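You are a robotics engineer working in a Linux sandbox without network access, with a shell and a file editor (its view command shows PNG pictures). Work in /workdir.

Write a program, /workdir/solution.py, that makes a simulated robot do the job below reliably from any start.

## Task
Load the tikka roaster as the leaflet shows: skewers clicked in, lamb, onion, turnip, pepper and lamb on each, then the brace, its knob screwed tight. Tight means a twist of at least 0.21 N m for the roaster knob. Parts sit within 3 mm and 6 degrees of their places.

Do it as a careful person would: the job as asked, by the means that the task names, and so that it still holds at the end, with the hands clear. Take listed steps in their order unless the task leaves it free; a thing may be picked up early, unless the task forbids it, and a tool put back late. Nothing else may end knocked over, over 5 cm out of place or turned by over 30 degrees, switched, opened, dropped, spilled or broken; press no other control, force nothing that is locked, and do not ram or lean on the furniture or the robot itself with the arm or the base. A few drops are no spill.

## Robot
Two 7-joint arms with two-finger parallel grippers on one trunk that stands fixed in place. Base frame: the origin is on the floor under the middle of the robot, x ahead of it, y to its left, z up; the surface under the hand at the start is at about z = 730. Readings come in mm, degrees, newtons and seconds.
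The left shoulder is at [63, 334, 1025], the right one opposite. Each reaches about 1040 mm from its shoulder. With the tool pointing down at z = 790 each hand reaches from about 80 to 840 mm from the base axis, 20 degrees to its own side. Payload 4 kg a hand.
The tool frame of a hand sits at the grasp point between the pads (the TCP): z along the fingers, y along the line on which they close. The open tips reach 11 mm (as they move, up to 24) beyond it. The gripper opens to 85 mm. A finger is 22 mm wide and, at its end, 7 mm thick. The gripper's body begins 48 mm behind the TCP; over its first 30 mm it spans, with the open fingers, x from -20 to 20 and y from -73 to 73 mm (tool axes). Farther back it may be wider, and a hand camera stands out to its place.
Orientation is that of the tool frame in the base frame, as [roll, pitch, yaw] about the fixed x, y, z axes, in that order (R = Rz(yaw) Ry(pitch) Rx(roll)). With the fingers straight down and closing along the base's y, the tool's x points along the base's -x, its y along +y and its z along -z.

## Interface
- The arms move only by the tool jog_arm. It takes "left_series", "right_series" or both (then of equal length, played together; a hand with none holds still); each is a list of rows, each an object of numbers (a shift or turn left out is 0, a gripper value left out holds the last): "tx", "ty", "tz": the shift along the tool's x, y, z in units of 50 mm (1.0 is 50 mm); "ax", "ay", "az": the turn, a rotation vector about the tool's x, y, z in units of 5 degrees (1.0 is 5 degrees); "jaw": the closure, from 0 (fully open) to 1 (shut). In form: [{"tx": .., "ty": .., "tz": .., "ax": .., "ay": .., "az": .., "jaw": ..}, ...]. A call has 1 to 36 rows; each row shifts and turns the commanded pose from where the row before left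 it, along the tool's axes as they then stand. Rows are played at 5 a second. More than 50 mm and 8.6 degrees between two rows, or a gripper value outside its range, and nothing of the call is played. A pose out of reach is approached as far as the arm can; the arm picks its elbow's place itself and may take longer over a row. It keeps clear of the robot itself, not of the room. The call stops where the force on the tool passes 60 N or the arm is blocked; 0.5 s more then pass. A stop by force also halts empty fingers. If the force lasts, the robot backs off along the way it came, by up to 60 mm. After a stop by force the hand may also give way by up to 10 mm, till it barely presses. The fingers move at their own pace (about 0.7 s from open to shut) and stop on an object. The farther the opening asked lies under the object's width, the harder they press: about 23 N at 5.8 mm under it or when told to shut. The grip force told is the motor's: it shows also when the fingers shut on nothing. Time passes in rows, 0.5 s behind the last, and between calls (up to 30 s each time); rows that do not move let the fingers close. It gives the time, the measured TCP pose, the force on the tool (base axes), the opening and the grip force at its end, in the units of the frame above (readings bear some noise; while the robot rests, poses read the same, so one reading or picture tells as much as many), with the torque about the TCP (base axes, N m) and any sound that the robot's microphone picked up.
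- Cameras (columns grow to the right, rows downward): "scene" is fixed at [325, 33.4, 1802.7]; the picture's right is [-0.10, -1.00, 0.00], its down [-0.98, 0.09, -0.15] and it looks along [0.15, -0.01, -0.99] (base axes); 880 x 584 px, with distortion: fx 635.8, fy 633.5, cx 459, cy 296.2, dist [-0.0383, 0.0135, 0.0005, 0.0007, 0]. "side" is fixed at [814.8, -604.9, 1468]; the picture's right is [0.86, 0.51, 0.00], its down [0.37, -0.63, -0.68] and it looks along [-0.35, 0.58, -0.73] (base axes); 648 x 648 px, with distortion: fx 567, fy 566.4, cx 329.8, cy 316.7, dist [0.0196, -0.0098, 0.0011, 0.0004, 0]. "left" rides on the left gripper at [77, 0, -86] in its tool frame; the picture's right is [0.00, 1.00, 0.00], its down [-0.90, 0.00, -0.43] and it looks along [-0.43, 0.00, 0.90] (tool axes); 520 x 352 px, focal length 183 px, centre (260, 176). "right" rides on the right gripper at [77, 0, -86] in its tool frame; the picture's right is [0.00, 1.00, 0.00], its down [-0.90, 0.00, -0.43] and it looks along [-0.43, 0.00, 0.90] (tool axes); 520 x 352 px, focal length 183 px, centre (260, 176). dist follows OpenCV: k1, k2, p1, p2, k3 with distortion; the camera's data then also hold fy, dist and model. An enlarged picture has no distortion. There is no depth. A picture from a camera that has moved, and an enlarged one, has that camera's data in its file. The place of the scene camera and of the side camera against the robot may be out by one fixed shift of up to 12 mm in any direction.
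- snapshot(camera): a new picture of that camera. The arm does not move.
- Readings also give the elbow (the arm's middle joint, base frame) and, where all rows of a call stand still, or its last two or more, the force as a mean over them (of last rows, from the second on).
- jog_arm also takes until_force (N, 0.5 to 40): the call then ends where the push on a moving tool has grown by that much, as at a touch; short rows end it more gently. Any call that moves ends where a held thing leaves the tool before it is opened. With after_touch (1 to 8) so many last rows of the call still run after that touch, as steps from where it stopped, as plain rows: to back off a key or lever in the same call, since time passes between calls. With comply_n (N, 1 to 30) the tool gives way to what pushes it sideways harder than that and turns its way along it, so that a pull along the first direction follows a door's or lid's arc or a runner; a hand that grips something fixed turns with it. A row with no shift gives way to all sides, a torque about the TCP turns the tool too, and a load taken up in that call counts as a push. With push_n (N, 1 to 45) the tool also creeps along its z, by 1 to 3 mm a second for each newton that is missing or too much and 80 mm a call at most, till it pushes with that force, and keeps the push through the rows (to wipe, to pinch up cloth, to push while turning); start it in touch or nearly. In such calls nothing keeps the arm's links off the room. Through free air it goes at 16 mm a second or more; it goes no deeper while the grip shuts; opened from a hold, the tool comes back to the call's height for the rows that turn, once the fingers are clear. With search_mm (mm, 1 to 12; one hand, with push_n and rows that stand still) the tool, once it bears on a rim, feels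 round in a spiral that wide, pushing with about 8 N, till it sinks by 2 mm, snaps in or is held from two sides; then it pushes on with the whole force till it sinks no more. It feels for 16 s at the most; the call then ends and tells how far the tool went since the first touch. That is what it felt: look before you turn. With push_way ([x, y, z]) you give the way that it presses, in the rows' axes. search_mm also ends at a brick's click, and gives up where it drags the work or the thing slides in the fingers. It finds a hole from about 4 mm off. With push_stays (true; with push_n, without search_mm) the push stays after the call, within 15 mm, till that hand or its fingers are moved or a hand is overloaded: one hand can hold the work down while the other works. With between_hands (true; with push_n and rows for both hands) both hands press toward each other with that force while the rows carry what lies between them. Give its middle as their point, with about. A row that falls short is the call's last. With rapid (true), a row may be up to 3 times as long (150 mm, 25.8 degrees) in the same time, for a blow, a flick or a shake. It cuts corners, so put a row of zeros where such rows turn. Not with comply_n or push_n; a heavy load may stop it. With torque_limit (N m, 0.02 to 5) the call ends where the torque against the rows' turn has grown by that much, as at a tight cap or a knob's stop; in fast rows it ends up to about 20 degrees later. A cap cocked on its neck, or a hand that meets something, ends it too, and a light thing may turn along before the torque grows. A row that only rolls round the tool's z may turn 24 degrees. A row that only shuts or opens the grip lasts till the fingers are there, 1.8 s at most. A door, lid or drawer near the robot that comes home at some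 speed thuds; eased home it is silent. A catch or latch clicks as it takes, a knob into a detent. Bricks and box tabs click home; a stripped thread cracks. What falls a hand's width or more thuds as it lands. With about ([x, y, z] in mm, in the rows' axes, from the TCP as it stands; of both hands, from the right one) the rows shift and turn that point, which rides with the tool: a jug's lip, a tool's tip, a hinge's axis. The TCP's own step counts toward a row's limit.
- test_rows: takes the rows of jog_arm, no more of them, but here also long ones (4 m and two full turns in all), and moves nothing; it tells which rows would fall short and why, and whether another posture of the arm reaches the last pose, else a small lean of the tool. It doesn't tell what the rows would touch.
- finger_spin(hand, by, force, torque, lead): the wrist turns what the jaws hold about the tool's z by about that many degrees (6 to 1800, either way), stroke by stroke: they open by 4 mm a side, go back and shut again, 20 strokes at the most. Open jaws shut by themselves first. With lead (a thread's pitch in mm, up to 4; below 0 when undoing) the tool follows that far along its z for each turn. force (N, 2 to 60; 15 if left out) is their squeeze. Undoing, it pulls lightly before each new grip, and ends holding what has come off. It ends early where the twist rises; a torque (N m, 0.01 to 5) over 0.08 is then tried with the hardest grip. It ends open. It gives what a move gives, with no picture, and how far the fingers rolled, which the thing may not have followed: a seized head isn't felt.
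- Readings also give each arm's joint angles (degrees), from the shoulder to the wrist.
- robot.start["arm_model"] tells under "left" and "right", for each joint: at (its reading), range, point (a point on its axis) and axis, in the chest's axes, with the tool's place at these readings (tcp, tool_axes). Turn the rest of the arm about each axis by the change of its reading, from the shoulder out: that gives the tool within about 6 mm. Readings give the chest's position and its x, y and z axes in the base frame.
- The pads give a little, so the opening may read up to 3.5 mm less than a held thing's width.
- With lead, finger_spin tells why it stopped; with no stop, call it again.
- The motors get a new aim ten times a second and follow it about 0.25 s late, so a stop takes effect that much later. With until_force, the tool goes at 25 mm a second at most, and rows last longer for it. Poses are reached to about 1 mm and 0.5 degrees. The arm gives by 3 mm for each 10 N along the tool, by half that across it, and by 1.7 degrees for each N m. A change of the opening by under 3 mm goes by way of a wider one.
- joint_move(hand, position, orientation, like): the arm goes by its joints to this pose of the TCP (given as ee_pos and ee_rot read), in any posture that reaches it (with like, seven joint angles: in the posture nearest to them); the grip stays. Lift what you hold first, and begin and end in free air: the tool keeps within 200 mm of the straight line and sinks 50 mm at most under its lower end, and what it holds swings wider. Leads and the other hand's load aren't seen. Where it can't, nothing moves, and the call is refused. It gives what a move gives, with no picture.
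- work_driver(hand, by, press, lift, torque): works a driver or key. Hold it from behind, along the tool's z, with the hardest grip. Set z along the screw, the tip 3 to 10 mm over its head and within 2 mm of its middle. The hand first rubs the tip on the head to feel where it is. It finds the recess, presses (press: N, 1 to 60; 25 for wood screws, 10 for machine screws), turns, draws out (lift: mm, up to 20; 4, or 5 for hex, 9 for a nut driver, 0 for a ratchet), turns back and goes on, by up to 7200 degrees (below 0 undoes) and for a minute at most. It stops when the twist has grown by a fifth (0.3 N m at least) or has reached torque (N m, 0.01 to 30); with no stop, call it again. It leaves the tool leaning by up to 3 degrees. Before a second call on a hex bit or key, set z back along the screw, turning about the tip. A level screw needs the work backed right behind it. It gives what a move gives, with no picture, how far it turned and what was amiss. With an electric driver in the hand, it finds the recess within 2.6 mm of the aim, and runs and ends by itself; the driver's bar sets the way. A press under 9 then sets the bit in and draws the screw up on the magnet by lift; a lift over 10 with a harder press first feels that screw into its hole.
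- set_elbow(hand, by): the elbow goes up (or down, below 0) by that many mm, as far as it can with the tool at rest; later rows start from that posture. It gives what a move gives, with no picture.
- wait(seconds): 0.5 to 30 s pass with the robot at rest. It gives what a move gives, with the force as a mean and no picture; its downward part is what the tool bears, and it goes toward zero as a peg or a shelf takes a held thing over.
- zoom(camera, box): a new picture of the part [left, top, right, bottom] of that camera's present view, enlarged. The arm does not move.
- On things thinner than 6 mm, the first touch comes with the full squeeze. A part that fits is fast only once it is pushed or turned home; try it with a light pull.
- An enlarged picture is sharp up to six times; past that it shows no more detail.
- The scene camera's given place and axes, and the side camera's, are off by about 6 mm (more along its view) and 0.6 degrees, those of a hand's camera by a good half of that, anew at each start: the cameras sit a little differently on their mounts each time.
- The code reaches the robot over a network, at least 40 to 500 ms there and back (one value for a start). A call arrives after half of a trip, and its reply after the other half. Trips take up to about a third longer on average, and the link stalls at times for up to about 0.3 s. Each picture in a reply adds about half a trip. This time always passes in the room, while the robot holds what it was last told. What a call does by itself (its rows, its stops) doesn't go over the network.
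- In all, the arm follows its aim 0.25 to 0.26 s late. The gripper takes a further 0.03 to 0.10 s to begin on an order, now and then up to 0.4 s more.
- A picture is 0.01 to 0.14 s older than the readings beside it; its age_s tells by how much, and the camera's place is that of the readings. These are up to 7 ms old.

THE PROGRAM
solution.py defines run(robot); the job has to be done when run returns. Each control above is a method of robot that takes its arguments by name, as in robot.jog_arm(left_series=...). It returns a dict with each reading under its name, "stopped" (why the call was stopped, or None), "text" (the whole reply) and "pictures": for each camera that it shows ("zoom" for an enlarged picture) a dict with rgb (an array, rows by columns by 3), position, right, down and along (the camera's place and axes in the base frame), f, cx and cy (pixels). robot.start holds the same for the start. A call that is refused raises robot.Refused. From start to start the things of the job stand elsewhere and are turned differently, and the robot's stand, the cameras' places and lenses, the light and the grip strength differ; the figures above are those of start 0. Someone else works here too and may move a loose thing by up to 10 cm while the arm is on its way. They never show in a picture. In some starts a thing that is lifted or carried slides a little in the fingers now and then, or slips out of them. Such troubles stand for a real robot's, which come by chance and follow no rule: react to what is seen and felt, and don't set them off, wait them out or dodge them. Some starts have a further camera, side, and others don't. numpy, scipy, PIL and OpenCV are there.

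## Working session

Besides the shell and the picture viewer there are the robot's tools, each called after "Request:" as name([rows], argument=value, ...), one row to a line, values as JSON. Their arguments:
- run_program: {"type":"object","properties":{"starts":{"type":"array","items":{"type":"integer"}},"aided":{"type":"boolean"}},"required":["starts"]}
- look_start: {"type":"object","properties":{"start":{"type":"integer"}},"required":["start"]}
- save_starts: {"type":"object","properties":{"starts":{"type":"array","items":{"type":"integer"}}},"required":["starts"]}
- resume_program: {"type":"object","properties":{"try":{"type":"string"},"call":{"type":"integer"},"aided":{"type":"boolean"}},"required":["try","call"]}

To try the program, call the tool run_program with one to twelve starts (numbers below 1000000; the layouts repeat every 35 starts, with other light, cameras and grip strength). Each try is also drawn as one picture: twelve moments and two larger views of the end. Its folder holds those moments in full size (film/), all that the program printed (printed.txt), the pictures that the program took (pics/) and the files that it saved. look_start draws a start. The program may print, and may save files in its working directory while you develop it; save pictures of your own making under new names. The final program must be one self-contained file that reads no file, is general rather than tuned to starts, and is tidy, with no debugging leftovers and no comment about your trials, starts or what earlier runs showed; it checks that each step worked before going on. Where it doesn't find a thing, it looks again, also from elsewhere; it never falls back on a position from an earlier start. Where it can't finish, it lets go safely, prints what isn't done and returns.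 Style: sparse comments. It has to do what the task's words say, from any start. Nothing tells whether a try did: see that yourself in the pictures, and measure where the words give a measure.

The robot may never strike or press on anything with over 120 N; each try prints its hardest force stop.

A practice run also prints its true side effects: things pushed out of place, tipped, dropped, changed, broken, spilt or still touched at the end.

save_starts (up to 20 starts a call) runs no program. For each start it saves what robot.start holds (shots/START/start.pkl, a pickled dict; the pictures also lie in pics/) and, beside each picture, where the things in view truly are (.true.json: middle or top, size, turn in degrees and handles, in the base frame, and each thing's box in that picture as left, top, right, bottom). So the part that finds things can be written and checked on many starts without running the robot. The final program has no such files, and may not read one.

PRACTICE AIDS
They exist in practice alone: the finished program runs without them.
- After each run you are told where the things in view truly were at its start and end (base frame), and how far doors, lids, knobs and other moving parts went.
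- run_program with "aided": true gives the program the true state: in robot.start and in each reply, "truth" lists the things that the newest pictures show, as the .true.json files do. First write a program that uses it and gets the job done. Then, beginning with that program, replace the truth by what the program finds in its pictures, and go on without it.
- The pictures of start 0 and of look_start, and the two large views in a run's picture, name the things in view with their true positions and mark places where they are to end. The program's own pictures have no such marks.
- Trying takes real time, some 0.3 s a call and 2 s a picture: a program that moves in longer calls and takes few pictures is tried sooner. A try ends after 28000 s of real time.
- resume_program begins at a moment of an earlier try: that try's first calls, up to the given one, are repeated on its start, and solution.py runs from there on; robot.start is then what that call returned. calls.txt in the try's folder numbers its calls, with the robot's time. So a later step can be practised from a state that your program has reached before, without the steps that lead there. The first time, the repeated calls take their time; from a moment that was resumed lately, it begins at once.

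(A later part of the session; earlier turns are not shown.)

```bash
cd /workdir; cat src/e_scene.py src/f_arm.py
```

```text
class Roaster:
    """The dish with its post; stacks holds None for an empty socket, else the pieces on that skewer."""

    def __init__(self):
        self.pose, self.stacks = None, [None] * 3
        self.braced = self.tight = False

    @property
    def at(self):
        return self.pose[:3, 3]

    def top(self, slot):
        return COLLAR + sum(piece.height for piece in self.stacks[slot])

    def lacking(self):
        """The kinds of the parts still to be fitted, in their order."""
        kinds = [Skewer] * self.stacks.count(None)
        kinds += [kind for layer, kind in enumerate(LAYERS) for stack in self.stacks if len(stack or []) <= layer]
        return kinds + [Brace] * (not self.braced) + [Knob] * (not self.tight)

    def shows(self, shot, part, slot):
        """Whether the picture shows this part in its place."""
        seat = self.goal(part).seats[list(self.goal(part).slots).index(slot)]
        if isinstance(part, Piece):
            ring = np.vstack([circle(part.height / 2 * UP, radius, 24)[:, :3] for radius in (8, 10, 12)])
            return np.nanmean(colour_share(part.kind, [shot], apply(self.pose @ seat, ring))) > 0.4
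        there = type(part)(self.pose @ seat)
        return there.fit([shot], [1, 1, 1, 0.5, 0.5, 0.5], [2, 1.5]) > 0.4

    def add(self, part, slot):
        if isinstance(part, Skewer):
            self.stacks[slot] = []
        elif isinstance(part, Piece):
            self.stacks[slot].append(part)
        self.braced |= isinstance(part, Brace)

    def outline(self, eye):
        lines = [circle(RIM * UP, 96, 72, 1), circle(RIM * UP, 92, 48, 1), circle(STUD * UP, 3, 16),
                 flanks((SHOULDER + 5) * UP, (STUD - 3) * UP, [4], 4, eye)]
        if self.braced:
            return np.vstack(lines + [silhouette(placed(self.brace_seats()[0], Brace.plan), 4, eye)])
        lines += [circle(SHOULDER * UP, 7, 20), flanks(100 * UP, (SHOULDER - 4) * UP, [7.3], 12, eye)]
        for slot, socket in enumerate(SOCKETS):
            if self.stacks[slot] is None:
                lines += [circle(socket + BOSS * UP, 4.4, 12, 1), circle(socket + BOSS * UP, 8.85, 16, -1)]
            else:
                lines.append(Skewer.rod(socket + (self.top(slot) + 8) * UP, socket + (COLLAR + ROD) * UP, eye))
            if self.stacks[slot] == []:
                lines.append(circle(socket + (COLLAR - 1) * UP, 10, 20))
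        return np.vstack(lines)

    def stack_hulls(self):
        return [apply(self.pose, socket + np.vstack([circle(z * UP, 22, 8)[:, :3] for z in (COLLAR, self.top(slot))]))
                for slot, socket in enumerate(SOCKETS) if self.stacks[slot]]

    def body(self):
        parts = [balls(circle(z * UP, 93, 100)[:, :3], 3) for z in (8, RIM - 3)]
        parts += [column(12 * UP, (SHOULDER - 5) * UP, 7.3), column(SHOULDER * UP, (STUD - 4) * UP, 4),
                  balls(SOCKETS + 10 * UP, 10)]
        for slot, socket in enumerate(SOCKETS):
            if self.stacks[slot] is not None:
                parts.append(placed_balls(frame(socket + COLLAR * UP), Skewer.body))
            if self.stacks[slot]:
                parts += [column(edge + (COLLAR + 8) * UP, edge + (self.top(slot) - 8) * UP, 8, 8)
                          for edge in circle(socket, 12, 8)[:, :3]]
        return placed_balls(self.pose, np.vstack(parts))

    def fit(self, shots, reaches, rim_only=False):
        def moved(x):
            return self.pose @ frame([x[0], x[1], 0], spin(2, x[2]))

        def model(x, shot):
            return placed(moved(x), self.outline(seen_from(moved(x), shot))[:72 if rim_only else None])

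        x, quality = fit_outline(shots, model, np.zeros(3), [6, 6, 3], reaches)
        self.pose = moved(x)
        return quality

    def find(self, shots):
        """Looks for the black dish anywhere on the counter."""
        points = grid(COUNTER + RIM * UP, COUNTER_REACH, 4)
        black = colour_share("black", shots, points)
        found = peaks(mean_over(black, disc(23, 18)) - mean_over(black, disc(29, 26)), points, 0.45, 150)
        if found:
            self.pose = frame(found[0][0] - RIM * UP, np.eye(3) if self.pose is None else self.pose[:3, :3])
            self.fit(shots, [10, 6, 3], rim_only=True)
        return bool(found)

    def find_turn(self, shots, slack):
        poses = self.pose @ frame(R=spin(2, np.arange(-60, 60, 0.5)))
        scores = sum(edge_score([shot], self.outline(seen_from(self.pose, shot))[120:], poses, slack) for shot in shots)
        self.pose = poses[scores.argmax()]

    def calibrate(self, camera, shots):
        """Fits the roaster's pose and the camera's mount together; returns whether they fit well."""
        def model(x, shot, count=None):
            camera.mount = nudged(MOUNT, x[4:])
            self.pose = pose @ frame(x[:3], spin(2, x[3]))
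            return placed(self.pose, self.outline(seen_from(self.pose, shot))[:count])

        pose = self.pose
        x = fit_outline(shots, lambda x, shot: model(x, shot, 72), np.zeros(10), [10, 10, 1, 0.1, 4, 4, 4, 0.4, 0.4, 0.4],
                        [12, 6, 3])[0]
        model(x, shots[0])
        self.find_turn(shots, 2)
        pose, x[:4] = self.pose, 0
        pose[2, 3] = TABLE
        x, quality = fit_outline(shots, model, x, [5, 5, 0.3, 3, 5, 5, 5, 1, 1, 1], [6, 4, 3, 2, 1, 0.8])
        model(x, shots[0])
        self.pose[2, 3] = TABLE
        camera.calibrated = quality > 0.5
        if not camera.calibrated:
            camera.mount = MOUNT
        return camera.calibrated

    @staticmethod
    def brace_seats():
        return frame((SHOULDER + 4) * UP, THIRDS @ spin(2, 180))

    def goal(self, part):
        """Where this part may go next."""
        if isinstance(part, Brace):
            return Goal(self, self.brace_seats(), [0] * 3, STUD - SHOULDER, 5)
        if isinstance(part, Knob):
            return Goal(self, frame((STUD + 4) * UP, ALL_ROUND), [0] * len(ALL_ROUND), 6, 0)
        layers = [-1 if stack is None else len(stack) for stack in self.stacks]
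        slots = np.flatnonzero(np.array(layers) == min(layers))
        if isinstance(part, Skewer):
            height, rise, slack = COLLAR, 13, 0
        else:
            height, rise = self.top(slots[0]) + part.height / 2, COLLAR + ROD - self.top(slots[0])
            slack = rise - 24
        seats = frame(SOCKETS[slots, None] + height * UP, ALL_ROUND).reshape(-1, 4, 4)
        return Goal(self, seats, np.repeat(slots, len(ALL_ROUND)), rise, slack)


class Goal:
    """Seats in a base's frame. A part enters rise above its seat and may be let go slack above it."""

    def __init__(self, base, seats, slots, rise, slack):
        self.base, self.seats, self.slots, self.rise, self.slack = base, seats, slots, rise, slack


class Scene:
    def __init__(self):
        self.roaster, self.parts = Roaster(), []
        self.wall = self.leaflet = self.stand = self.puck = self.bare = None

    def furniture(self):
        if self.leaflet is None:
            return np.zeros((0, 4))
        rows = np.linspace(LEAFLET[:2], LEAFLET[:1:-1], 26)
        return placed_balls(self.leaflet, balls(np.linspace(rows[:, 0], rows[:, 1], 36) + [3, 0, -2], 5))

    def obstacles(self, skip=None):
        found = [self.furniture(), self.roaster.body()]
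        found += [placed_balls(part.pose, part.body) for part in self.parts if part is not skip]
        if self.stand is not None:
            found.append(placed_balls(self.stand, balls(grid(-8 * UP, (18, 72), 9), 8)))
        if self.puck is not None:
            found.append(placed_balls(self.puck, Brace.body[:17]))
        return np.vstack(found)

    def wall_gap(self, points):
        if self.wall is None:
            return np.full(points.shape[:-1], np.inf)
        return (self.wall[:3, 3] - points) @ self.wall[:3, 1]

    def search(self, kind, shots, centre=COUNTER, reach=COUNTER_REACH):
        """Loose parts of a kind in the pictures; the leaflet's drawings and what is on the skewers are left out."""
        for shot in shots:
            shot.hide([apply(self.leaflet, LEAFLET), *self.roaster.stack_hulls()])
        found = kind.search(self, shots, np.r_[centre[:2], TABLE], reach)
        return [part for part in found if self.wall_gap(part.at) > 8]

    def free_spot(self, carried):
        """A bare place within easy reach of both arms."""
        points, bare = self.bare
        nearest = cKDTree(self.obstacles(carried)[:, :2]).query(points[..., :2])[0]
        score = np.minimum(nearest, 110) - 0.15 * norm(points[..., :2] - [430, 30], axis=-1)
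        score -= 400 * (1 - spread_over(bare, disc(10)))
        return Part(frame(points[np.unravel_index(score.argmax(), score.shape)]))


AXES = ("tx", "ty", "tz", "ax", "ay", "az")
OPEN = 85.2


def turn_between(a, b):
    return Rotation.from_matrix(a[:3, :3].T @ b[:3, :3]).as_rotvec(degrees=True)


class Arm:
    def __init__(self, robot, readings, name):
        self.robot, self.readings, self.name = robot, readings, name
        self.side = 1 if name == "left" else -1
        self.kinematics = Kinematics(self.side, readings["chest position"])
        self.camera = Camera()
        self.rest = frame([350, 320 if name == "left" else -380, TABLE + 280], down(0, 0))
        self.load, self.way_out, self.heard = None, [], ""

    def call(self, control, **arguments):
        reply = getattr(self.robot, control)(**arguments)
        self.readings.update(reply)
        self.heard += " ".join(line for line in reply["text"].splitlines() if line.startswith("heard"))
        return reply

    def reading(self, name):
        return np.array(self.readings[f"{self.name}_{name}"], float)

    @property
    def tool(self):
        return frame(self.reading("ee_pos"), Rotation.from_euler("xyz", self.reading("ee_rot"), degrees=True).as_matrix())

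    @property
    def joints(self):
        return self.reading("joint angles")

    @property
    def opening(self):
        return float(self.reading("grip_width"))

    @property
    def squeeze(self):
        return float(self.reading("finger_force"))

    @property
    def holding(self):
        return self.squeeze > 2.5 and self.opening > 2

    @property
    def resting(self):
        return norm(self.tool - self.rest) < 15

    def play(self, rows, **options):
        """Plays rows; returns whether they ran to their end."""
        for first in range(0, len(rows), 36):
            stopped = self.call("jog_arm", **{self.name + "_series": rows[first:first + 36]}, **options)["stopped"]
            self.check_load()
            if stopped:
                return False
        return True

    def check_load(self):
        if self.load and not self.holding:
            raise Setback(f"the {self.load.kind} left the fingers")
        if self.load:
            self.load.pose = self.tool @ self.load.held

    def jog(self, *legs, opening=None, **options):
        """Moves in straight lines; each leg is a pose and the millimetres to a row."""
        rows, at = [], self.tool
        for target, step in legs:
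            shift, turn = (target[:3, 3] - at[:3, 3]) @ at[:3, :3], turn_between(at, target)
            count = int(max(norm(shift) / step, norm(turn) / 7)) + 1
            for i in range(count):
                along = shift @ rotation(turn * i / count)
                rows.append(dict(zip(AXES, (np.r_[along / 50, turn / 5] / count).tolist())))
            at = target
        if opening is not None:
            rows[0]["jaw"] = 1 - opening / OPEN
        return self.play(rows + [{}], **options)

    def move(self, *legs, opening=None):
        if not self.jog(*legs, opening=opening) or norm((self.tool - legs[-1][0])[:3, 3]) > 12:
            raise Setback(f"the {self.name} hand didn't get where it was sent")

    def align(self, target, within=0.6):
        for _ in range(3):
            if norm((self.tool - target)[:3, 3]) > within or norm(turn_between(self.tool, target)) > 0.6:
                self.move((target, 8))

    def swing(self, target, posture):
        angles = Rotation.from_matrix(target[:3, :3]).as_euler("xyz", degrees=True)
        reply = self.call("joint_move", hand=self.name, position=target[:3, 3].tolist(),
                          orientation=angles.tolist(), like=posture.tolist())
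        self.check_load()
        if reply["stopped"] or norm((self.tool - target)[:3, 3]) > 12:
            raise Setback(f"the {self.name} arm was stopped on its way")
        self.play([{}])

    def set_opening(self, width):
        self.play([{"jaw": 1 - float(np.clip(width / OPEN, 0, 1))}])

    def grasp(self, part):
        """Shuts on a part; food is squeezed only as hard as it bears."""
        if part.firm:
            self.set_opening(0)
        else:
            asked = part.width + 2.5
            for stage in range(5):
                self.set_opening(asked)
                if 10.5 < self.squeeze < 19:
                    break
                asked += -3.8 if stage == 0 and self.squeeze < 3 else (self.squeeze - 14.5) / 7.8
        if not self.holding or abs(self.opening - part.width) > 5:
            raise Setback(f"the fingers missed the {part.kind}")
        self.load = part
        part.held = inverse(self.tool) @ part.pose
        part.held[1, 3] -= apply(part.held, part.handle[None])[0, 1]

    def release(self, opening):
        self.load = None
        self.set_opening(opening)

    def look(self, point=None, radius=None, box=None):
        """A picture of the hand's camera: all of it, a box, or what lies within a radius of a point."""
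        if point is not None:
            q = apply(inverse(self.tool @ self.camera.mount), point[None])[0]
            half = np.clip(radius * FOCAL * norm(q) / q[2] ** 2, 29.5, PICTURE[1] / 2) * PICTURE / PICTURE[1]
            middle = np.clip(q[:2] / q[2] * FOCAL + PICTURE / 2, half, PICTURE - half)
            box = np.r_[middle - half, middle + half].round().astype(int).tolist()
        if box is None:
            picture = self.call("snapshot", camera=self.name)["pictures"][self.name]
        else:
            picture = self.call("zoom", camera=self.name, box=box)["pictures"]["zoom"]
        return Shot(picture, self.camera, self.tool, self.opening)

    def look_past_load(self, *where):
        shot = self.look(*where)
        if self.load:
            shot.hide(apply(self.load.pose, self.load.hulls))
        return shot
```

```bash
cd /workdir; cat src/g_plan.py
```

```text
SAFE, HOVER = TABLE + 185, TABLE + 220
FAR = 25.0


def gaps(poses, boxes, obstacles):
    """The least distance, up to FAR, between boxes set at each of the poses and the balls."""
    flat = poses.reshape(-1, 4, 4).astype(np.float32)
    least = np.full(len(flat), FAR)
    low, high = boxes[:, 0].min(0) - FAR - 12, boxes[:, 1].max(0) + FAR + 12
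    for first in range(0, len(flat), 200):
        some = flat[first:first + 200]
        local = (obstacles[:, :3].astype(np.float32) - some[:, None, :3, 3]) @ some[:, :3, :3]
        i, j = np.nonzero(((local > low) & (local < high)).all(-1))
        beyond = np.abs(local[i, j, None] - boxes.mean(1)) - np.ptp(boxes, axis=1) / 2
        distance = norm(np.maximum(beyond, 0), axis=-1) + np.minimum(beyond.max(-1), 0)
        np.minimum.at(least, first + i, distance.min(1) - obstacles[j, 3])
    return least.reshape(poses.shape[:-2])


def crowding(gap):
    return (over(6, gap) / 3) ** 2 + over(FAR, gap) / 80


def extremities(opening, part=None, held=None):
    """Corners of the hand and of its load, in the tool frame."""
    hand = box_corners(hand_boxes(opening)).reshape(-1, 3)
    if part is None:
        return hand
    load = apply(held, part.hulls.reshape(-1, 3))
    return np.concatenate([np.broadcast_to(hand, load.shape[:-2] + hand.shape), load], -2)


def raised(tools, corners, way=UP):
    """The tool poses, moved along a way until all corners are at hovering height."""
    short = HOVER - apply(tools, corners)[..., 2].min(-1)
    return shifted(tools, (over(short, 0) / way[..., 2])[..., None] * way)


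def between(a, b, count):
    """Poses from a to b, which are turned alike."""
    return a + np.linspace(0, 1, count).reshape((-1,) + (1,) * a.ndim) * (b - a)


def viewpoint(target, R, ahead, height, aside=0.0):
    """Tool poses at a height from which the camera sees a target so many degrees ahead of straight down."""
    camera = R @ MOUNT[:3, 3]
    forward = unit(np.cross(UP, R[..., 1]))
    drop = (height + camera[..., 2] - target[..., 2])[..., None]
    eye = target + drop * (UP - np.tan(np.radians(ahead))[..., None] * forward) + aside * R[..., 1]
    return frame(eye - camera, R)


class Planner:
    """Rates ways to move; a cost under 1 is easy, over 10 is hardly possible."""

    def __init__(self, scene, arms):
        self.scene, self.arms = scene, arms

    def posture_cost(self, arm, postures):
        elbow, wrist, _ = arm.kinematics.forward(postures)
        terms = [over(140, self.scene.wall_gap(elbow)) / 30, over(90, self.scene.wall_gap(wrist)) / 15,
                 over(170, elbow[..., 1] * arm.side) / 80, over(220, wrist[..., 0]) / 50]
        return arm.kinematics.strain(postures) + sum(term ** 2 for term in terms)

    def ease(self, arm, path):
        """Postures at the first of a path's poses (its first axis), and their costs along all of it."""
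        postures = arm.kinematics.postures(path)
        cost = self.posture_cost(arm, postures).max(0) + (over(np.ptp(postures, axis=0).max(-1), 70) / 30) ** 2
        return postures[0], cost + np.abs(postures[0] - arm.joints).max(-1) / 400

    def clearance(self, tools, opening, obstacles):
        boxes = hand_boxes(opening)
        corners = apply(tools, box_corners(boxes).reshape(-1, 3))
        flat = np.minimum(self.scene.wall_gap(corners).min(-1) + 2, corners[..., 80:, 2].min(-1) - BOARD)
        return np.minimum(gaps(tools, boxes, obstacles), flat)

    def route_cost(self, arm, start, postures):
        """The cost of going straight by the joints from one posture to others."""
        on_way = start + np.linspace(0, 1, 13)[:, None, None] * (postures - start)
        elbow, wrist, tools = arm.kinematics.forward(on_way)
        corners = apply(tools, extremities(arm.opening, arm.load, arm.load and arm.load.held))
        at = tools[..., :3, 3]
        wall = np.minimum(self.scene.wall_gap(corners).min(-1),
                          np.minimum(self.scene.wall_gap(elbow) - 80, self.scene.wall_gap(wrist) - 55))
        room = gaps(tools, hand_boxes(arm.opening), self.scene.furniture()[::3])
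        terms = [over(SAFE, corners[..., 2].min(-1)) / 8, over(np.minimum(at[0], at[-1])[:, 2] - at[..., 2], 35) / 8,
                 over(norm(at - between(at[0], at[-1], 13), axis=-1), 130) / 30,
                 over(np.minimum(25, np.minimum(wall[0], wall[-1])), wall) / 6,
                 over(np.minimum(room[0], room[-1]), room) / 8, over(200, at[..., 0]) / 30]
        return sum(term ** 2 for term in terms).max(0)

    def route(self, arm, path):
        """Poses and postures that lead to the start of a path, by way of a pose in the open if need be."""
        postures, cost = self.ease(arm, path)
        fair = np.argsort(cost)[:6]
        postures, cost = postures[fair], cost[fair]
        direct = cost + self.route_cost(arm, arm.joints, postures)
        best, steps = direct.min(), [(path[0], postures[direct.argmin()])]
        if best > cost[0] + 0.5:
            halfway = arm.kinematics.forward((arm.joints + postures[0]) / 2)[2][:3, :3]
            middle = (arm.tool + path[0])[:3, 3] / 2
            for at in (middle + 50 * UP, (middle + [480, 130 * arm.side, HOVER + 170]) / 2):
                for via in (frame(at, halfway), frame(at, down(bearing(halfway[:, 0]), 15))):
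                    stops = arm.kinematics.postures(via)
                    first = self.posture_cost(arm, stops) + self.route_cost(arm, arm.joints, stops)
                    for i in np.argsort(first)[:2]:
                        total = 0.3 + first[i] + cost + self.route_cost(arm, stops[i], postures)
                        if total.min() < best:
                            best, steps = total.min(), [(via, stops[i]), (path[0], postures[total.argmin()])]
        return steps

    def grips(self, part):
        """Ways to take a part: for each opening the paths (hover, near, grip), the part in the hand, and costs."""
        poses = (part.pose @ frame(R=part.turns))[:, None, None]
        R = poses[..., :3, :3] @ down(0, np.array(list(part.tilts), float))[:, None]
        floors = np.array(part.floors) + part.clearance
        poses, R, floors, tilt_cost = (np.broadcast_to(a, R.shape[:2] + floors.shape + tail).reshape((-1,) + tail)
                                       for a, tail in ((poses, (4, 4)), (R, (3, 3)), (floors, ()),
                                                       (np.array(list(part.tilts.values()))[:, None], ())))
        usable = (R[:, 2, 2] < -0.45) & (np.abs(R[:, 2, 1]) < 0.62)
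        poses, R, floors, tilt_cost = poses[usable], R[usable], floors[usable], tilt_cost[usable]
        handle = apply(poses, part.handle[None])[:, 0]
        across = np.clip(-12 * R[:, 2, 0], -6, 6) * (not part.firm)
        obstacles = self.scene.obstacles(part)
        for opening, cost in part.openings.items():
            lowest = -11 * np.abs(R[:, 2, 0]) - across * R[:, 2, 0] - (opening / 2 + 6) * np.abs(R[:, 2, 1])
            depth = np.maximum(fingertip(part.width) + (floors - handle[:, 2] - lowest) / -R[:, 2, 2], 8)
            grip = frame(handle - across[:, None] * R[..., 0] - depth[:, None] * R[..., 2], R)
            held = inverse(grip) @ poses
            near = shifted(grip, 48 * unit(UP - R[:, 2, 1:2] * R[..., 1]))
            cost = cost + tilt_cost + (over(depth, 21) / 2.5) ** 2 + (R[:, 2, 1] / 0.35) ** 2
            cost += crowding(self.clearance(between(near, grip, 4), opening, obstacles).min(0))
            cost += np.minimum((over(1, gaps(grip, hand_boxes(opening), part.bumps)) / 2.5) ** 2, 4)
            for missed in part.missed:
                cost += 3 * (R[..., 1] @ missed[:3, 1]) ** 2 * np.maximum(R[..., 2] @ missed[:3, 2], 0) ** 4
            fair = np.flatnonzero(cost < cost.min() + 6)
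            for way in (np.broadcast_to(UP, (len(fair), 3)), -R[fair, :, 2]):
                hover = raised(near[fair], extremities(opening, part, held[fair]), way)
                rising = between(hover, near[fair], 9)
                gap = np.minimum(self.clearance(rising, opening + 10, obstacles),
                                 gaps(rising @ held[fair], part.box[None], obstacles)).min(0)
                yield opening, np.array([hover, near[fair], grip[fair]]), held[fair], cost[fair] + crowding(gap) / 2

    def picking(self, part, goal, keen=0.2):
        """The best arm and grip for a part; relay tells that it has to be put down on the way.
        keen is what it costs to turn a hand, or to call on one that rests."""
        options = []
        for opening, paths, held, cost in self.grips(part):
            for arm in self.arms:
                turn = norm(paths[0, :, :3, :3] - arm.tool[:3, :3], axis=(1, 2))
                total = cost + self.ease(arm, paths)[1].min(-1) + keen * (2 if arm.resting else np.minimum(2 * turn, 1))
                options += [Plan(total[i], arm=arm, opening=opening, path=paths[:, i], held=held[i])
                            for i in range(len(total))]
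        best, known = Plan(np.inf), {}
        for plan in sorted(options, key=lambda plan: plan.cost):
            if plan.cost >= best.cost:
                break
            tilt = round(float(lean(plan.held)) * np.sign(plan.held[0, 2]))
            if (plan.arm, tilt) not in known:
                known[plan.arm, tilt] = self.placing(plan.arm, part, plan.held, goal).cost
            onward = known[plan.arm, tilt]
            plan.relay = onward > 5
            plan.cost += min(onward, 5)
            best = min(best, plan, key=lambda plan: plan.cost)
        return best

    def placing(self, arm, part, held, goal):
        """The best seat for a part held like this, the pose to look from, and how high above it to let go."""
        seated = goal.base.pose @ goal.seats @ inverse(held)
        R = seated[:, :3, :3]
        ahead = np.clip(np.degrees(np.arcsin(R[:, 2, 0])) - 12, -5, 32)
        look = raised(viewpoint(goal.base.at + RIM * UP, R, ahead, HOVER), extremities(part.width, part, held))
        above = shifted(seated, (goal.rise + 12) * UP)
        cost = self.ease(arm, np.array([look, above, shifted(seated, goal.slack / 2 * UP)]))[1].min(-1)
        cost += 100 * (isinstance(part, Knob) and goal.base is self.scene.roaster and held[2, 2] > -0.995)
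        cost -= norm(seated[:, :2, 3] - arm.kinematics.shoulder[:2], axis=-1) / 1000 - 0.7
        fair = np.argsort(cost)[:24]
        heights = np.linspace(goal.rise + 12, 0, int(goal.rise / 8) + 3)
        lowered = shifted(seated[fair, None], heights[:, None] * UP)
        gap = np.minimum.accumulate(self.clearance(lowered, part.width + 9, self.scene.obstacles(part)), 1)
        total = cost[fair, None] + crowding(gap) + (heights / 90) ** 2 + 100 * (heights > goal.slack)
        i, j = np.unravel_index(total.argmin(), total.shape)
        return Plan(total[i, j], seat=goal.seats[fair[i]], slot=goal.slots[fair[i]], height=heights[j],
                    path=np.array([look[fair[i]], above[fair[i]], lowered[i, j]]))

    def best_view(self, arm, poses, cost=0.0):
        cost = cost + self.ease(arm, poses[None])[1].min(-1)
        return poses[(cost + crowding(self.clearance(poses, arm.opening, self.scene.furniture()) - 15)).argmin()]


class Plan:
    def __init__(self, cost, **details):
        self.cost = cost
        self.__dict__.update(details)
```

```bash
cd /workdir; cat src/h_job.py
```

```text
TILES = [[0, 0, 312, 211], [208, 0, 520, 211]]
SURVEY_SHIFTS = [(0, 0), (50, -80), (-40, 30), (70, 40)]
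TIGHT = 0.3


class Unfinished(Exception):
    """The job can't be carried on."""


class Job:
    def __init__(self, robot):
        readings = dict(robot.start)
        self.arms = [Arm(robot, readings, name) for name in ("right", "left")]
        self.scene = Scene()
        self.roaster = self.scene.roaster
        self.planner = Planner(self.scene, self.arms)
        self.surveys, self.entering = 0, None

    # Moving

    def withdraw(self, arm):
        """Brings a hand up to hovering height, by the way it went down."""
        legs = [(pose, step) for pose, step in zip(arm.way_out, (12, 40)) if pose[2, 3] > arm.tool[2, 3] + 3]
        arm.way_out = []
        if legs:
            arm.move(*legs)
        free = raised(arm.tool, extremities(arm.opening, arm.load, arm.load and arm.load.held))
        if free[2, 3] > arm.tool[2, 3] + 20:
            arm.move((free, 25))

    def go(self, arm, path):
        self.withdraw(arm)
        steps = self.planner.route(arm, path)
        if len(steps) == 1 and np.abs(steps[0][1] - arm.joints).max() < 24:
            if norm(arm.tool - path[0]) > 0.5:
                arm.move((path[0], 45))
            return
        try:
            for pose, posture in steps:
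                arm.swing(pose, posture)
        except arm.robot.Refused:
            self.go_round(arm, path)

    def go_round(self, arm, path):
        """Tries a refused move again from an easy posture."""
        easy = shifted(arm.rest, [80, -80 * arm.side, 80])[None]
        try:
            for stage in (easy, path):
                for pose, posture in self.planner.route(arm, stage):
                    arm.swing(pose, posture)
        except arm.robot.Refused:
            raise Setback(f"the {arm.name} arm found no way")

    def park(self, arm):
        if not arm.resting:
            self.go(arm, arm.rest[None])

    def travel(self, arm, path):
        for other in self.arms:
            if other is not arm and (self.surveys or other.name == "right"):
                self.park(other)
        self.go(arm, path)

    # Looking

    def photograph(self):
        """Wide and enlarged pictures of the whole counter, from other places each time."""
        shift = SURVEY_SHIFTS[self.surveys % len(SURVEY_SHIFTS)]
        wide, tiles = [], []
        for arm, y in zip(self.arms, (-130, 270)):
            shots = []
            for x, tilt in ((370, 0), (570, 25)):
                self.travel(arm, frame([x + shift[0], y + shift[1], TABLE + 280], down(0, tilt))[None])
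                if arm.opening < 80:
                    arm.set_opening(OPEN)
                shots += [arm.look(box=box) for box in (None, *TILES)]
            if not self.surveys:
                arm.camera.balance(shots, grid(np.array([380, 100, TABLE]), (110, 330), 8))
            wide += shots[::3]
            tiles += [shot for shot in shots if shot not in wide]
        self.surveys += 1
        return wide, tiles

    def take_stock(self, wide, tiles):
        self.scene.parts = [part for kind in dict.fromkeys(self.roaster.lacking())
                            for part in self.scene.search(kind, tiles)]
        points = grid(np.array([430, 60, TABLE]), (130, 300), 4)
        self.scene.bare = points, colour_share("bare", wide, points)

    def get_to_know(self):
        for _ in SURVEY_SHIFTS:
            wide, tiles = self.photograph()
            (wall, wall_seen), (leaflet, leaflet_seen) = find_wall(wide[2:]), find_leaflet(wide)
            if wall_seen > 0.4 and leaflet_seen > 0.4 and self.roaster.find(wide):
                break
        else:
            raise Unfinished("the roaster and its leaflet weren't found")
        self.scene.wall, self.scene.leaflet = wall, leaflet
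        for arm in self.arms[::-1]:
            self.calibrate(arm)
        self.scene.wall, self.scene.leaflet = find_wall(wide[2:])[0], find_leaflet(wide)[0]
        self.take_stock(wide, tiles)

    def calibrate(self, arm):
        """Finds how the hand's camera sits on its mount, from several views of the empty roaster."""
        for _ in range(4):
            shots = []
            for turn, tilt, aside in ((-60, 5, 90), (0, 45, -70), (0, 22, 0), (60, 5, -90)):
                turned, more = (a.ravel() for a in np.meshgrid(np.arange(-60, 61, 15), np.arange(-20, 31, 10)))
                R = down(bearing(self.roaster.at - arm.kinematics.shoulder) + turn + turned, tilt + more)
                poses = viewpoint(self.roaster.at + RIM * UP, R, tilt + more - 14, HOVER + 15, aside)
                self.travel(arm, self.planner.best_view(arm, poses, (turned / 80) ** 2 + (more / 25) ** 2)[None])
                shots.append(arm.look(self.roaster.at + 30 * UP, 125))
            if self.roaster.calibrate(arm.camera, shots):
                return
            if not self.roaster.find([arm.look()]):
                self.roaster.find(self.photograph()[0])
        raise Unfinished(f"the {arm.name} camera couldn't be set by the roaster")

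    def see_roaster(self, arm):
        """Brings the roaster's place up to date; returns the picture, or None if it has been moved."""
        before = self.roaster.pose
        shot = arm.look_past_load(self.roaster.at + 30 * UP, 125)
        if self.roaster.fit([shot], [4, 2.5, 1.5, 1]) > 0.35 and norm((self.roaster.pose - before)[:3, 3]) < 5:
            return shot
        self.roaster.pose = before
        self.find_roaster(arm.look_past_load())
        return None

    def find_roaster(self, shot):
        if self.roaster.find([shot]):
            self.roaster.find_turn([shot], 2)
            self.roaster.fit([shot], [4, 2.5, 1.5])

    def see_load(self, arm):
        part = arm.load
        seen = part.follow(arm.look(part.at, part.radius))
        if seen:
            part.held = inverse(arm.tool) @ part.pose
        part.pose = arm.tool @ part.held
        return seen

    def look_again(self, arm, part):
        """Searches the neighbourhood for a part that isn't where it was."""
        self.scene.parts.remove(part)
        shots = [arm.look(), arm.look(part.at, 170)]
        if isinstance(part, Skewer):
            self.scene.parts = [other for other in self.scene.parts if not isinstance(other, Skewer)]
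        for found in self.scene.search(type(part), shots, part.at, 170):
            if found.doubt < 0.7 and all(norm((found.at - other.at)[:2]) > 22 for other in self.scene.parts):
                found.missed, found.doubt = part.missed, part.doubt + 0.3
                self.scene.parts += [found] * (found.doubt < 1.5)

    def choose(self, kind):
        """The next part of a kind; an awkward one goes first, while there is a choice of places for it."""
        for again in range(len(SURVEY_SHIFTS)):
            known = [part for part in self.scene.parts if type(part) is kind and part.doubt < (1.5 if again else 0.8)]
            known = sorted(known, key=lambda part: part.doubt)[:self.roaster.lacking().count(kind)]
            if known:
                return max(known, key=lambda part: lean(part.pose) / 60 - part.doubt - len(part.missed))
            wide, tiles = self.photograph()
            self.see_dish(wide)
            self.take_stock(wide, tiles)
        raise Unfinished(f"no {kind.kind} was found")

    def see_dish(self, shots):
        """Checks by its rim that the roaster still stands where it stood."""
        before = self.roaster.pose
        rim = placed(before, self.roaster.outline(UP)[:72])
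        shots = [shot for shot in shots if np.isfinite(views_of([shot], rim[:, :3], 1.4)).mean() > 0.5]
        if shots and edge_score(shots, rim, np.eye(4), 3) < 0.35:
            self.find_roaster(shots[0])

    # Taking

    def examine(self, plan, part):
        """Two close views of a part, the second from above the grip."""
        arm, hover = plan.arm, plan.path[0]
        aside = self.planner.best_view(arm, shifted(hover, np.outer([-80, 80], unit(hover[:3, 1] * [1, 1, 0]))))
        self.travel(arm, np.array([aside, *plan.path]))
        if arm.opening < 60:
            arm.set_opening(70)
        shots = [arm.look(part.at, max(part.radius, 75))]
        arm.move((hover, 40))
        self.see_dish([arm.look()])
        return shots + [arm.look(part.at, max(part.radius, 75))]

    def locate(self, arm, part, shots):
        before = part.pose
        if not part.locate(shots):
            part.pose = before
            self.withdraw(arm)
            self.look_again(arm, part)
            raise Setback(f"the {part.kind} isn't where it was seen")

    def pick(self, part):
        goal = self.roaster.goal(part)
        plan = self.planner.picking(part, goal)
        shots = self.examine(plan, part)
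        self.locate(plan.arm, part, shots)
        plan = self.planner.picking(part, goal, 0.5)
        for _ in range(2):
            if plan.cost > 16:
                part.missed.append(plan.path[2])
                raise Setback(f"there is no safe grip on the {part.kind}")
            arm = plan.arm
            self.travel(arm, plan.path)
            arm.way_out = [plan.path[1], plan.path[0]]
            arm.move((plan.path[1], 35), opening=plan.opening)
            shots.append(arm.look(part.at, part.radius))
            self.locate(arm, part, shots)
            plan = self.planner.picking(part, goal, 3)
            if plan.arm is arm and norm(turn_between(arm.tool, plan.path[1])) < 18:
                return self.take(arm, part, plan)
        raise Setback(f"the way the {part.kind} lies is unclear")

    def take(self, arm, part, plan):
        _, near, grip = plan.path
        out = unit((near - grip)[:3, 3])
        if norm((arm.tool - near)[:3, 3]) > 2 or abs(arm.opening - plan.opening) > 3:
            arm.move((near, 10), opening=plan.opening)
        on_floor = isinstance(part, Brace)
        if not arm.jog((shifted(grip, 8 * out), 5), (shifted(grip, -4 * on_floor * out), 2), until_force=3.5):
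            if (arm.tool - grip)[:3, 3] @ out > 3:
                part.missed.append(grip)
                raise Setback(f"a finger met something beside the {part.kind}")
            arm.move((shifted(arm.tool, (fingertip(part.width) - fingertip(plan.opening) + 0.4) * out), 2))
        part.pose = grip @ plan.held
        if on_floor and part.at[2] > BOARD + 8:
            self.scene.puck = part.pose
        try:
            arm.grasp(part)
        except Setback:
            part.missed.append(grip)
            arm.set_opening(plan.opening)
            raise
        self.withdraw(arm)
        return plan

    # Fitting

    def put_down(self, arm):
        part = arm.load
        spot = self.scene.free_spot(part)
        goal = Goal(spot, frame(-part.box[0, 2] * UP, ALL_ROUND), [0] * len(ALL_ROUND), 10, 0)
        plan = self.planner.placing(arm, part, part.held, goal)
        _, above, low = plan.path
        over_it = raised(above, extremities(arm.opening, part, part.held))
        self.travel(arm, np.array([over_it, above, low]))
        arm.way_out = [shifted(above, 30 * UP), over_it]
        arm.move((shifted(above, 15 * UP), 30))
        arm.jog((shifted(low, 8 * UP), 5), (shifted(low, -4 * UP), 1.5), until_force=3)
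        arm.move((shifted(arm.tool, UP), 2))
        arm.release(part.width + 12)
        part.missed = []
        self.withdraw(arm)

    def enter(self, arm, part, goal, seated, height):
        """Lowers a part onto its seat; returns whether it got far enough to be let go."""
        def at(height):
            return shifted(seated, height * UP)

        arm.heard = ""
        if isinstance(part, Piece):
            arm.jog((at(goal.rise + 3), 5), (at(goal.rise - 9), 2), (at(height), 5), until_force=3)
            return arm.tool[2, 3] - seated[2, 3] < goal.rise - 12
        arm.jog((at(goal.rise + 3), 4), (at(-4), 1.2), until_force=12 if isinstance(part, Skewer) else 4)
        home = arm.tool[2, 3] - seated[2, 3] < max(goal.slack, 3.5)
        if isinstance(part, Skewer):
            return "snap" in arm.heard or home and not arm.jog((shifted(arm.tool, 5 * UP), 0.7), until_force=3)
        return home

    def place(self, arm):
        part = arm.load
        goal = self.roaster.goal(part)
        for _ in range(6):
            plan = self.planner.placing(arm, part, part.held, goal)
            if plan.cost > 14:
                break
            self.travel(arm, plan.path)
            look = arm.tool
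            self.see_load(arm)
            if self.see_roaster(arm) is None:
                continue
            above = shifted(self.roaster.pose @ plan.seat @ inverse(part.held), (goal.rise + 12) * UP)
            over_it = shifted(above, over(look[2, 3], above[2, 3]) * UP)
            arm.way_out = [above, over_it]
            arm.move((over_it, 40), (above, 25))
            self.see_load(arm)
            if self.see_roaster(arm) is None:
                continue
            seated = self.roaster.pose @ plan.seat @ inverse(part.held)
            arm.way_out[0] = shifted(seated, (goal.rise + 12) * UP)
            arm.align(arm.way_out[0])
            self.entering = arm, part, plan.slot, look
            if self.enter(arm, part, goal, seated, plan.height):
                if isinstance(part, Knob):
                    return self.tighten(arm)
                arm.release(max(part.width + 9, 20))
                if not self.confirm():
                    raise Setback(f"the {part.kind} doesn't show in its place")
                return
            print(f"The {part.kind} didn't go in; looking again.")
            self.withdraw(arm)
            self.entering = None
        raise Setback(f"the {part.kind} couldn't be fitted from this grip")

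    def confirm(self):
        """Looks whether the part last brought to the roaster sits there."""
        (arm, part, slot, look), self.entering = self.entering, None
        self.scene.parts.remove(part)
        self.withdraw(arm)
        arm.move((look, 40), opening=70)
        for _ in range(2):
            shot = self.see_roaster(arm)
            if shot and self.roaster.shows(shot, part, slot):
                self.roaster.add(part, slot)
                return True
        return False

    def tighten(self, arm):
        knob, arm.load, self.entering = arm.load, None, None
        for _ in range(8):
            reply = arm.call("finger_spin", hand=arm.name, by=1800, force=15, torque=TIGHT, lead=1.25)
            if reply["stopped"]:
                break
        self.roaster.tight = "torque" in (reply["stopped"] or "")
        arm.release(50)
        self.scene.parts.remove(knob)
        if not self.roaster.tight:
            raise Unfinished("the knob didn't come tight")

    def recover(self):
        for arm in self.arms:
            if arm.load and arm.holding:
                self.entering = None
                self.withdraw(arm)
                self.put_down(arm)
            elif arm.load:
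                lost = arm.load
                arm.release(max(arm.opening, lost.width + 9))
                if self.entering:
                    self.confirm()
                else:
                    self.withdraw(arm)
                    self.look_again(arm, lost)
            self.withdraw(arm)

    def carry_out(self):
        self.get_to_know()
        setbacks = 0
        while self.roaster.lacking():
            left = len(self.roaster.lacking())
            try:
                self.recover()
                plan = self.pick(self.choose(self.roaster.lacking()[0]))
                if plan.relay:
                    self.put_down(plan.arm)
                else:
                    self.place(plan.arm)
            except Setback as setback:
                print(f"Trying again: {setback}.")
            setbacks = 0 if len(self.roaster.lacking()) < left else setbacks + 1
            if setbacks > 10:
                raise Unfinished(f"the next {self.roaster.lacking()[0].kind} couldn't be fitted")

    def stand_back(self):
        for step in (self.recover, self.recover, *(lambda arm=arm: self.park(arm) for arm in self.arms)):
            try:
                step()
            except Setback as setback:
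                print(f"While standing back: {setback}.")


def run(robot):
    job = Job(robot)
    try:
        job.carry_out()
    except (Unfinished, Setback) as reason:
        print(f"Stopped: {reason}.")
    job.stand_back()
    lacking = [kind.kind for kind in job.roaster.lacking()]
    print("Not done: " + ", ".join(lacking) if lacking else "The roaster is loaded and its knob is tight.")
```

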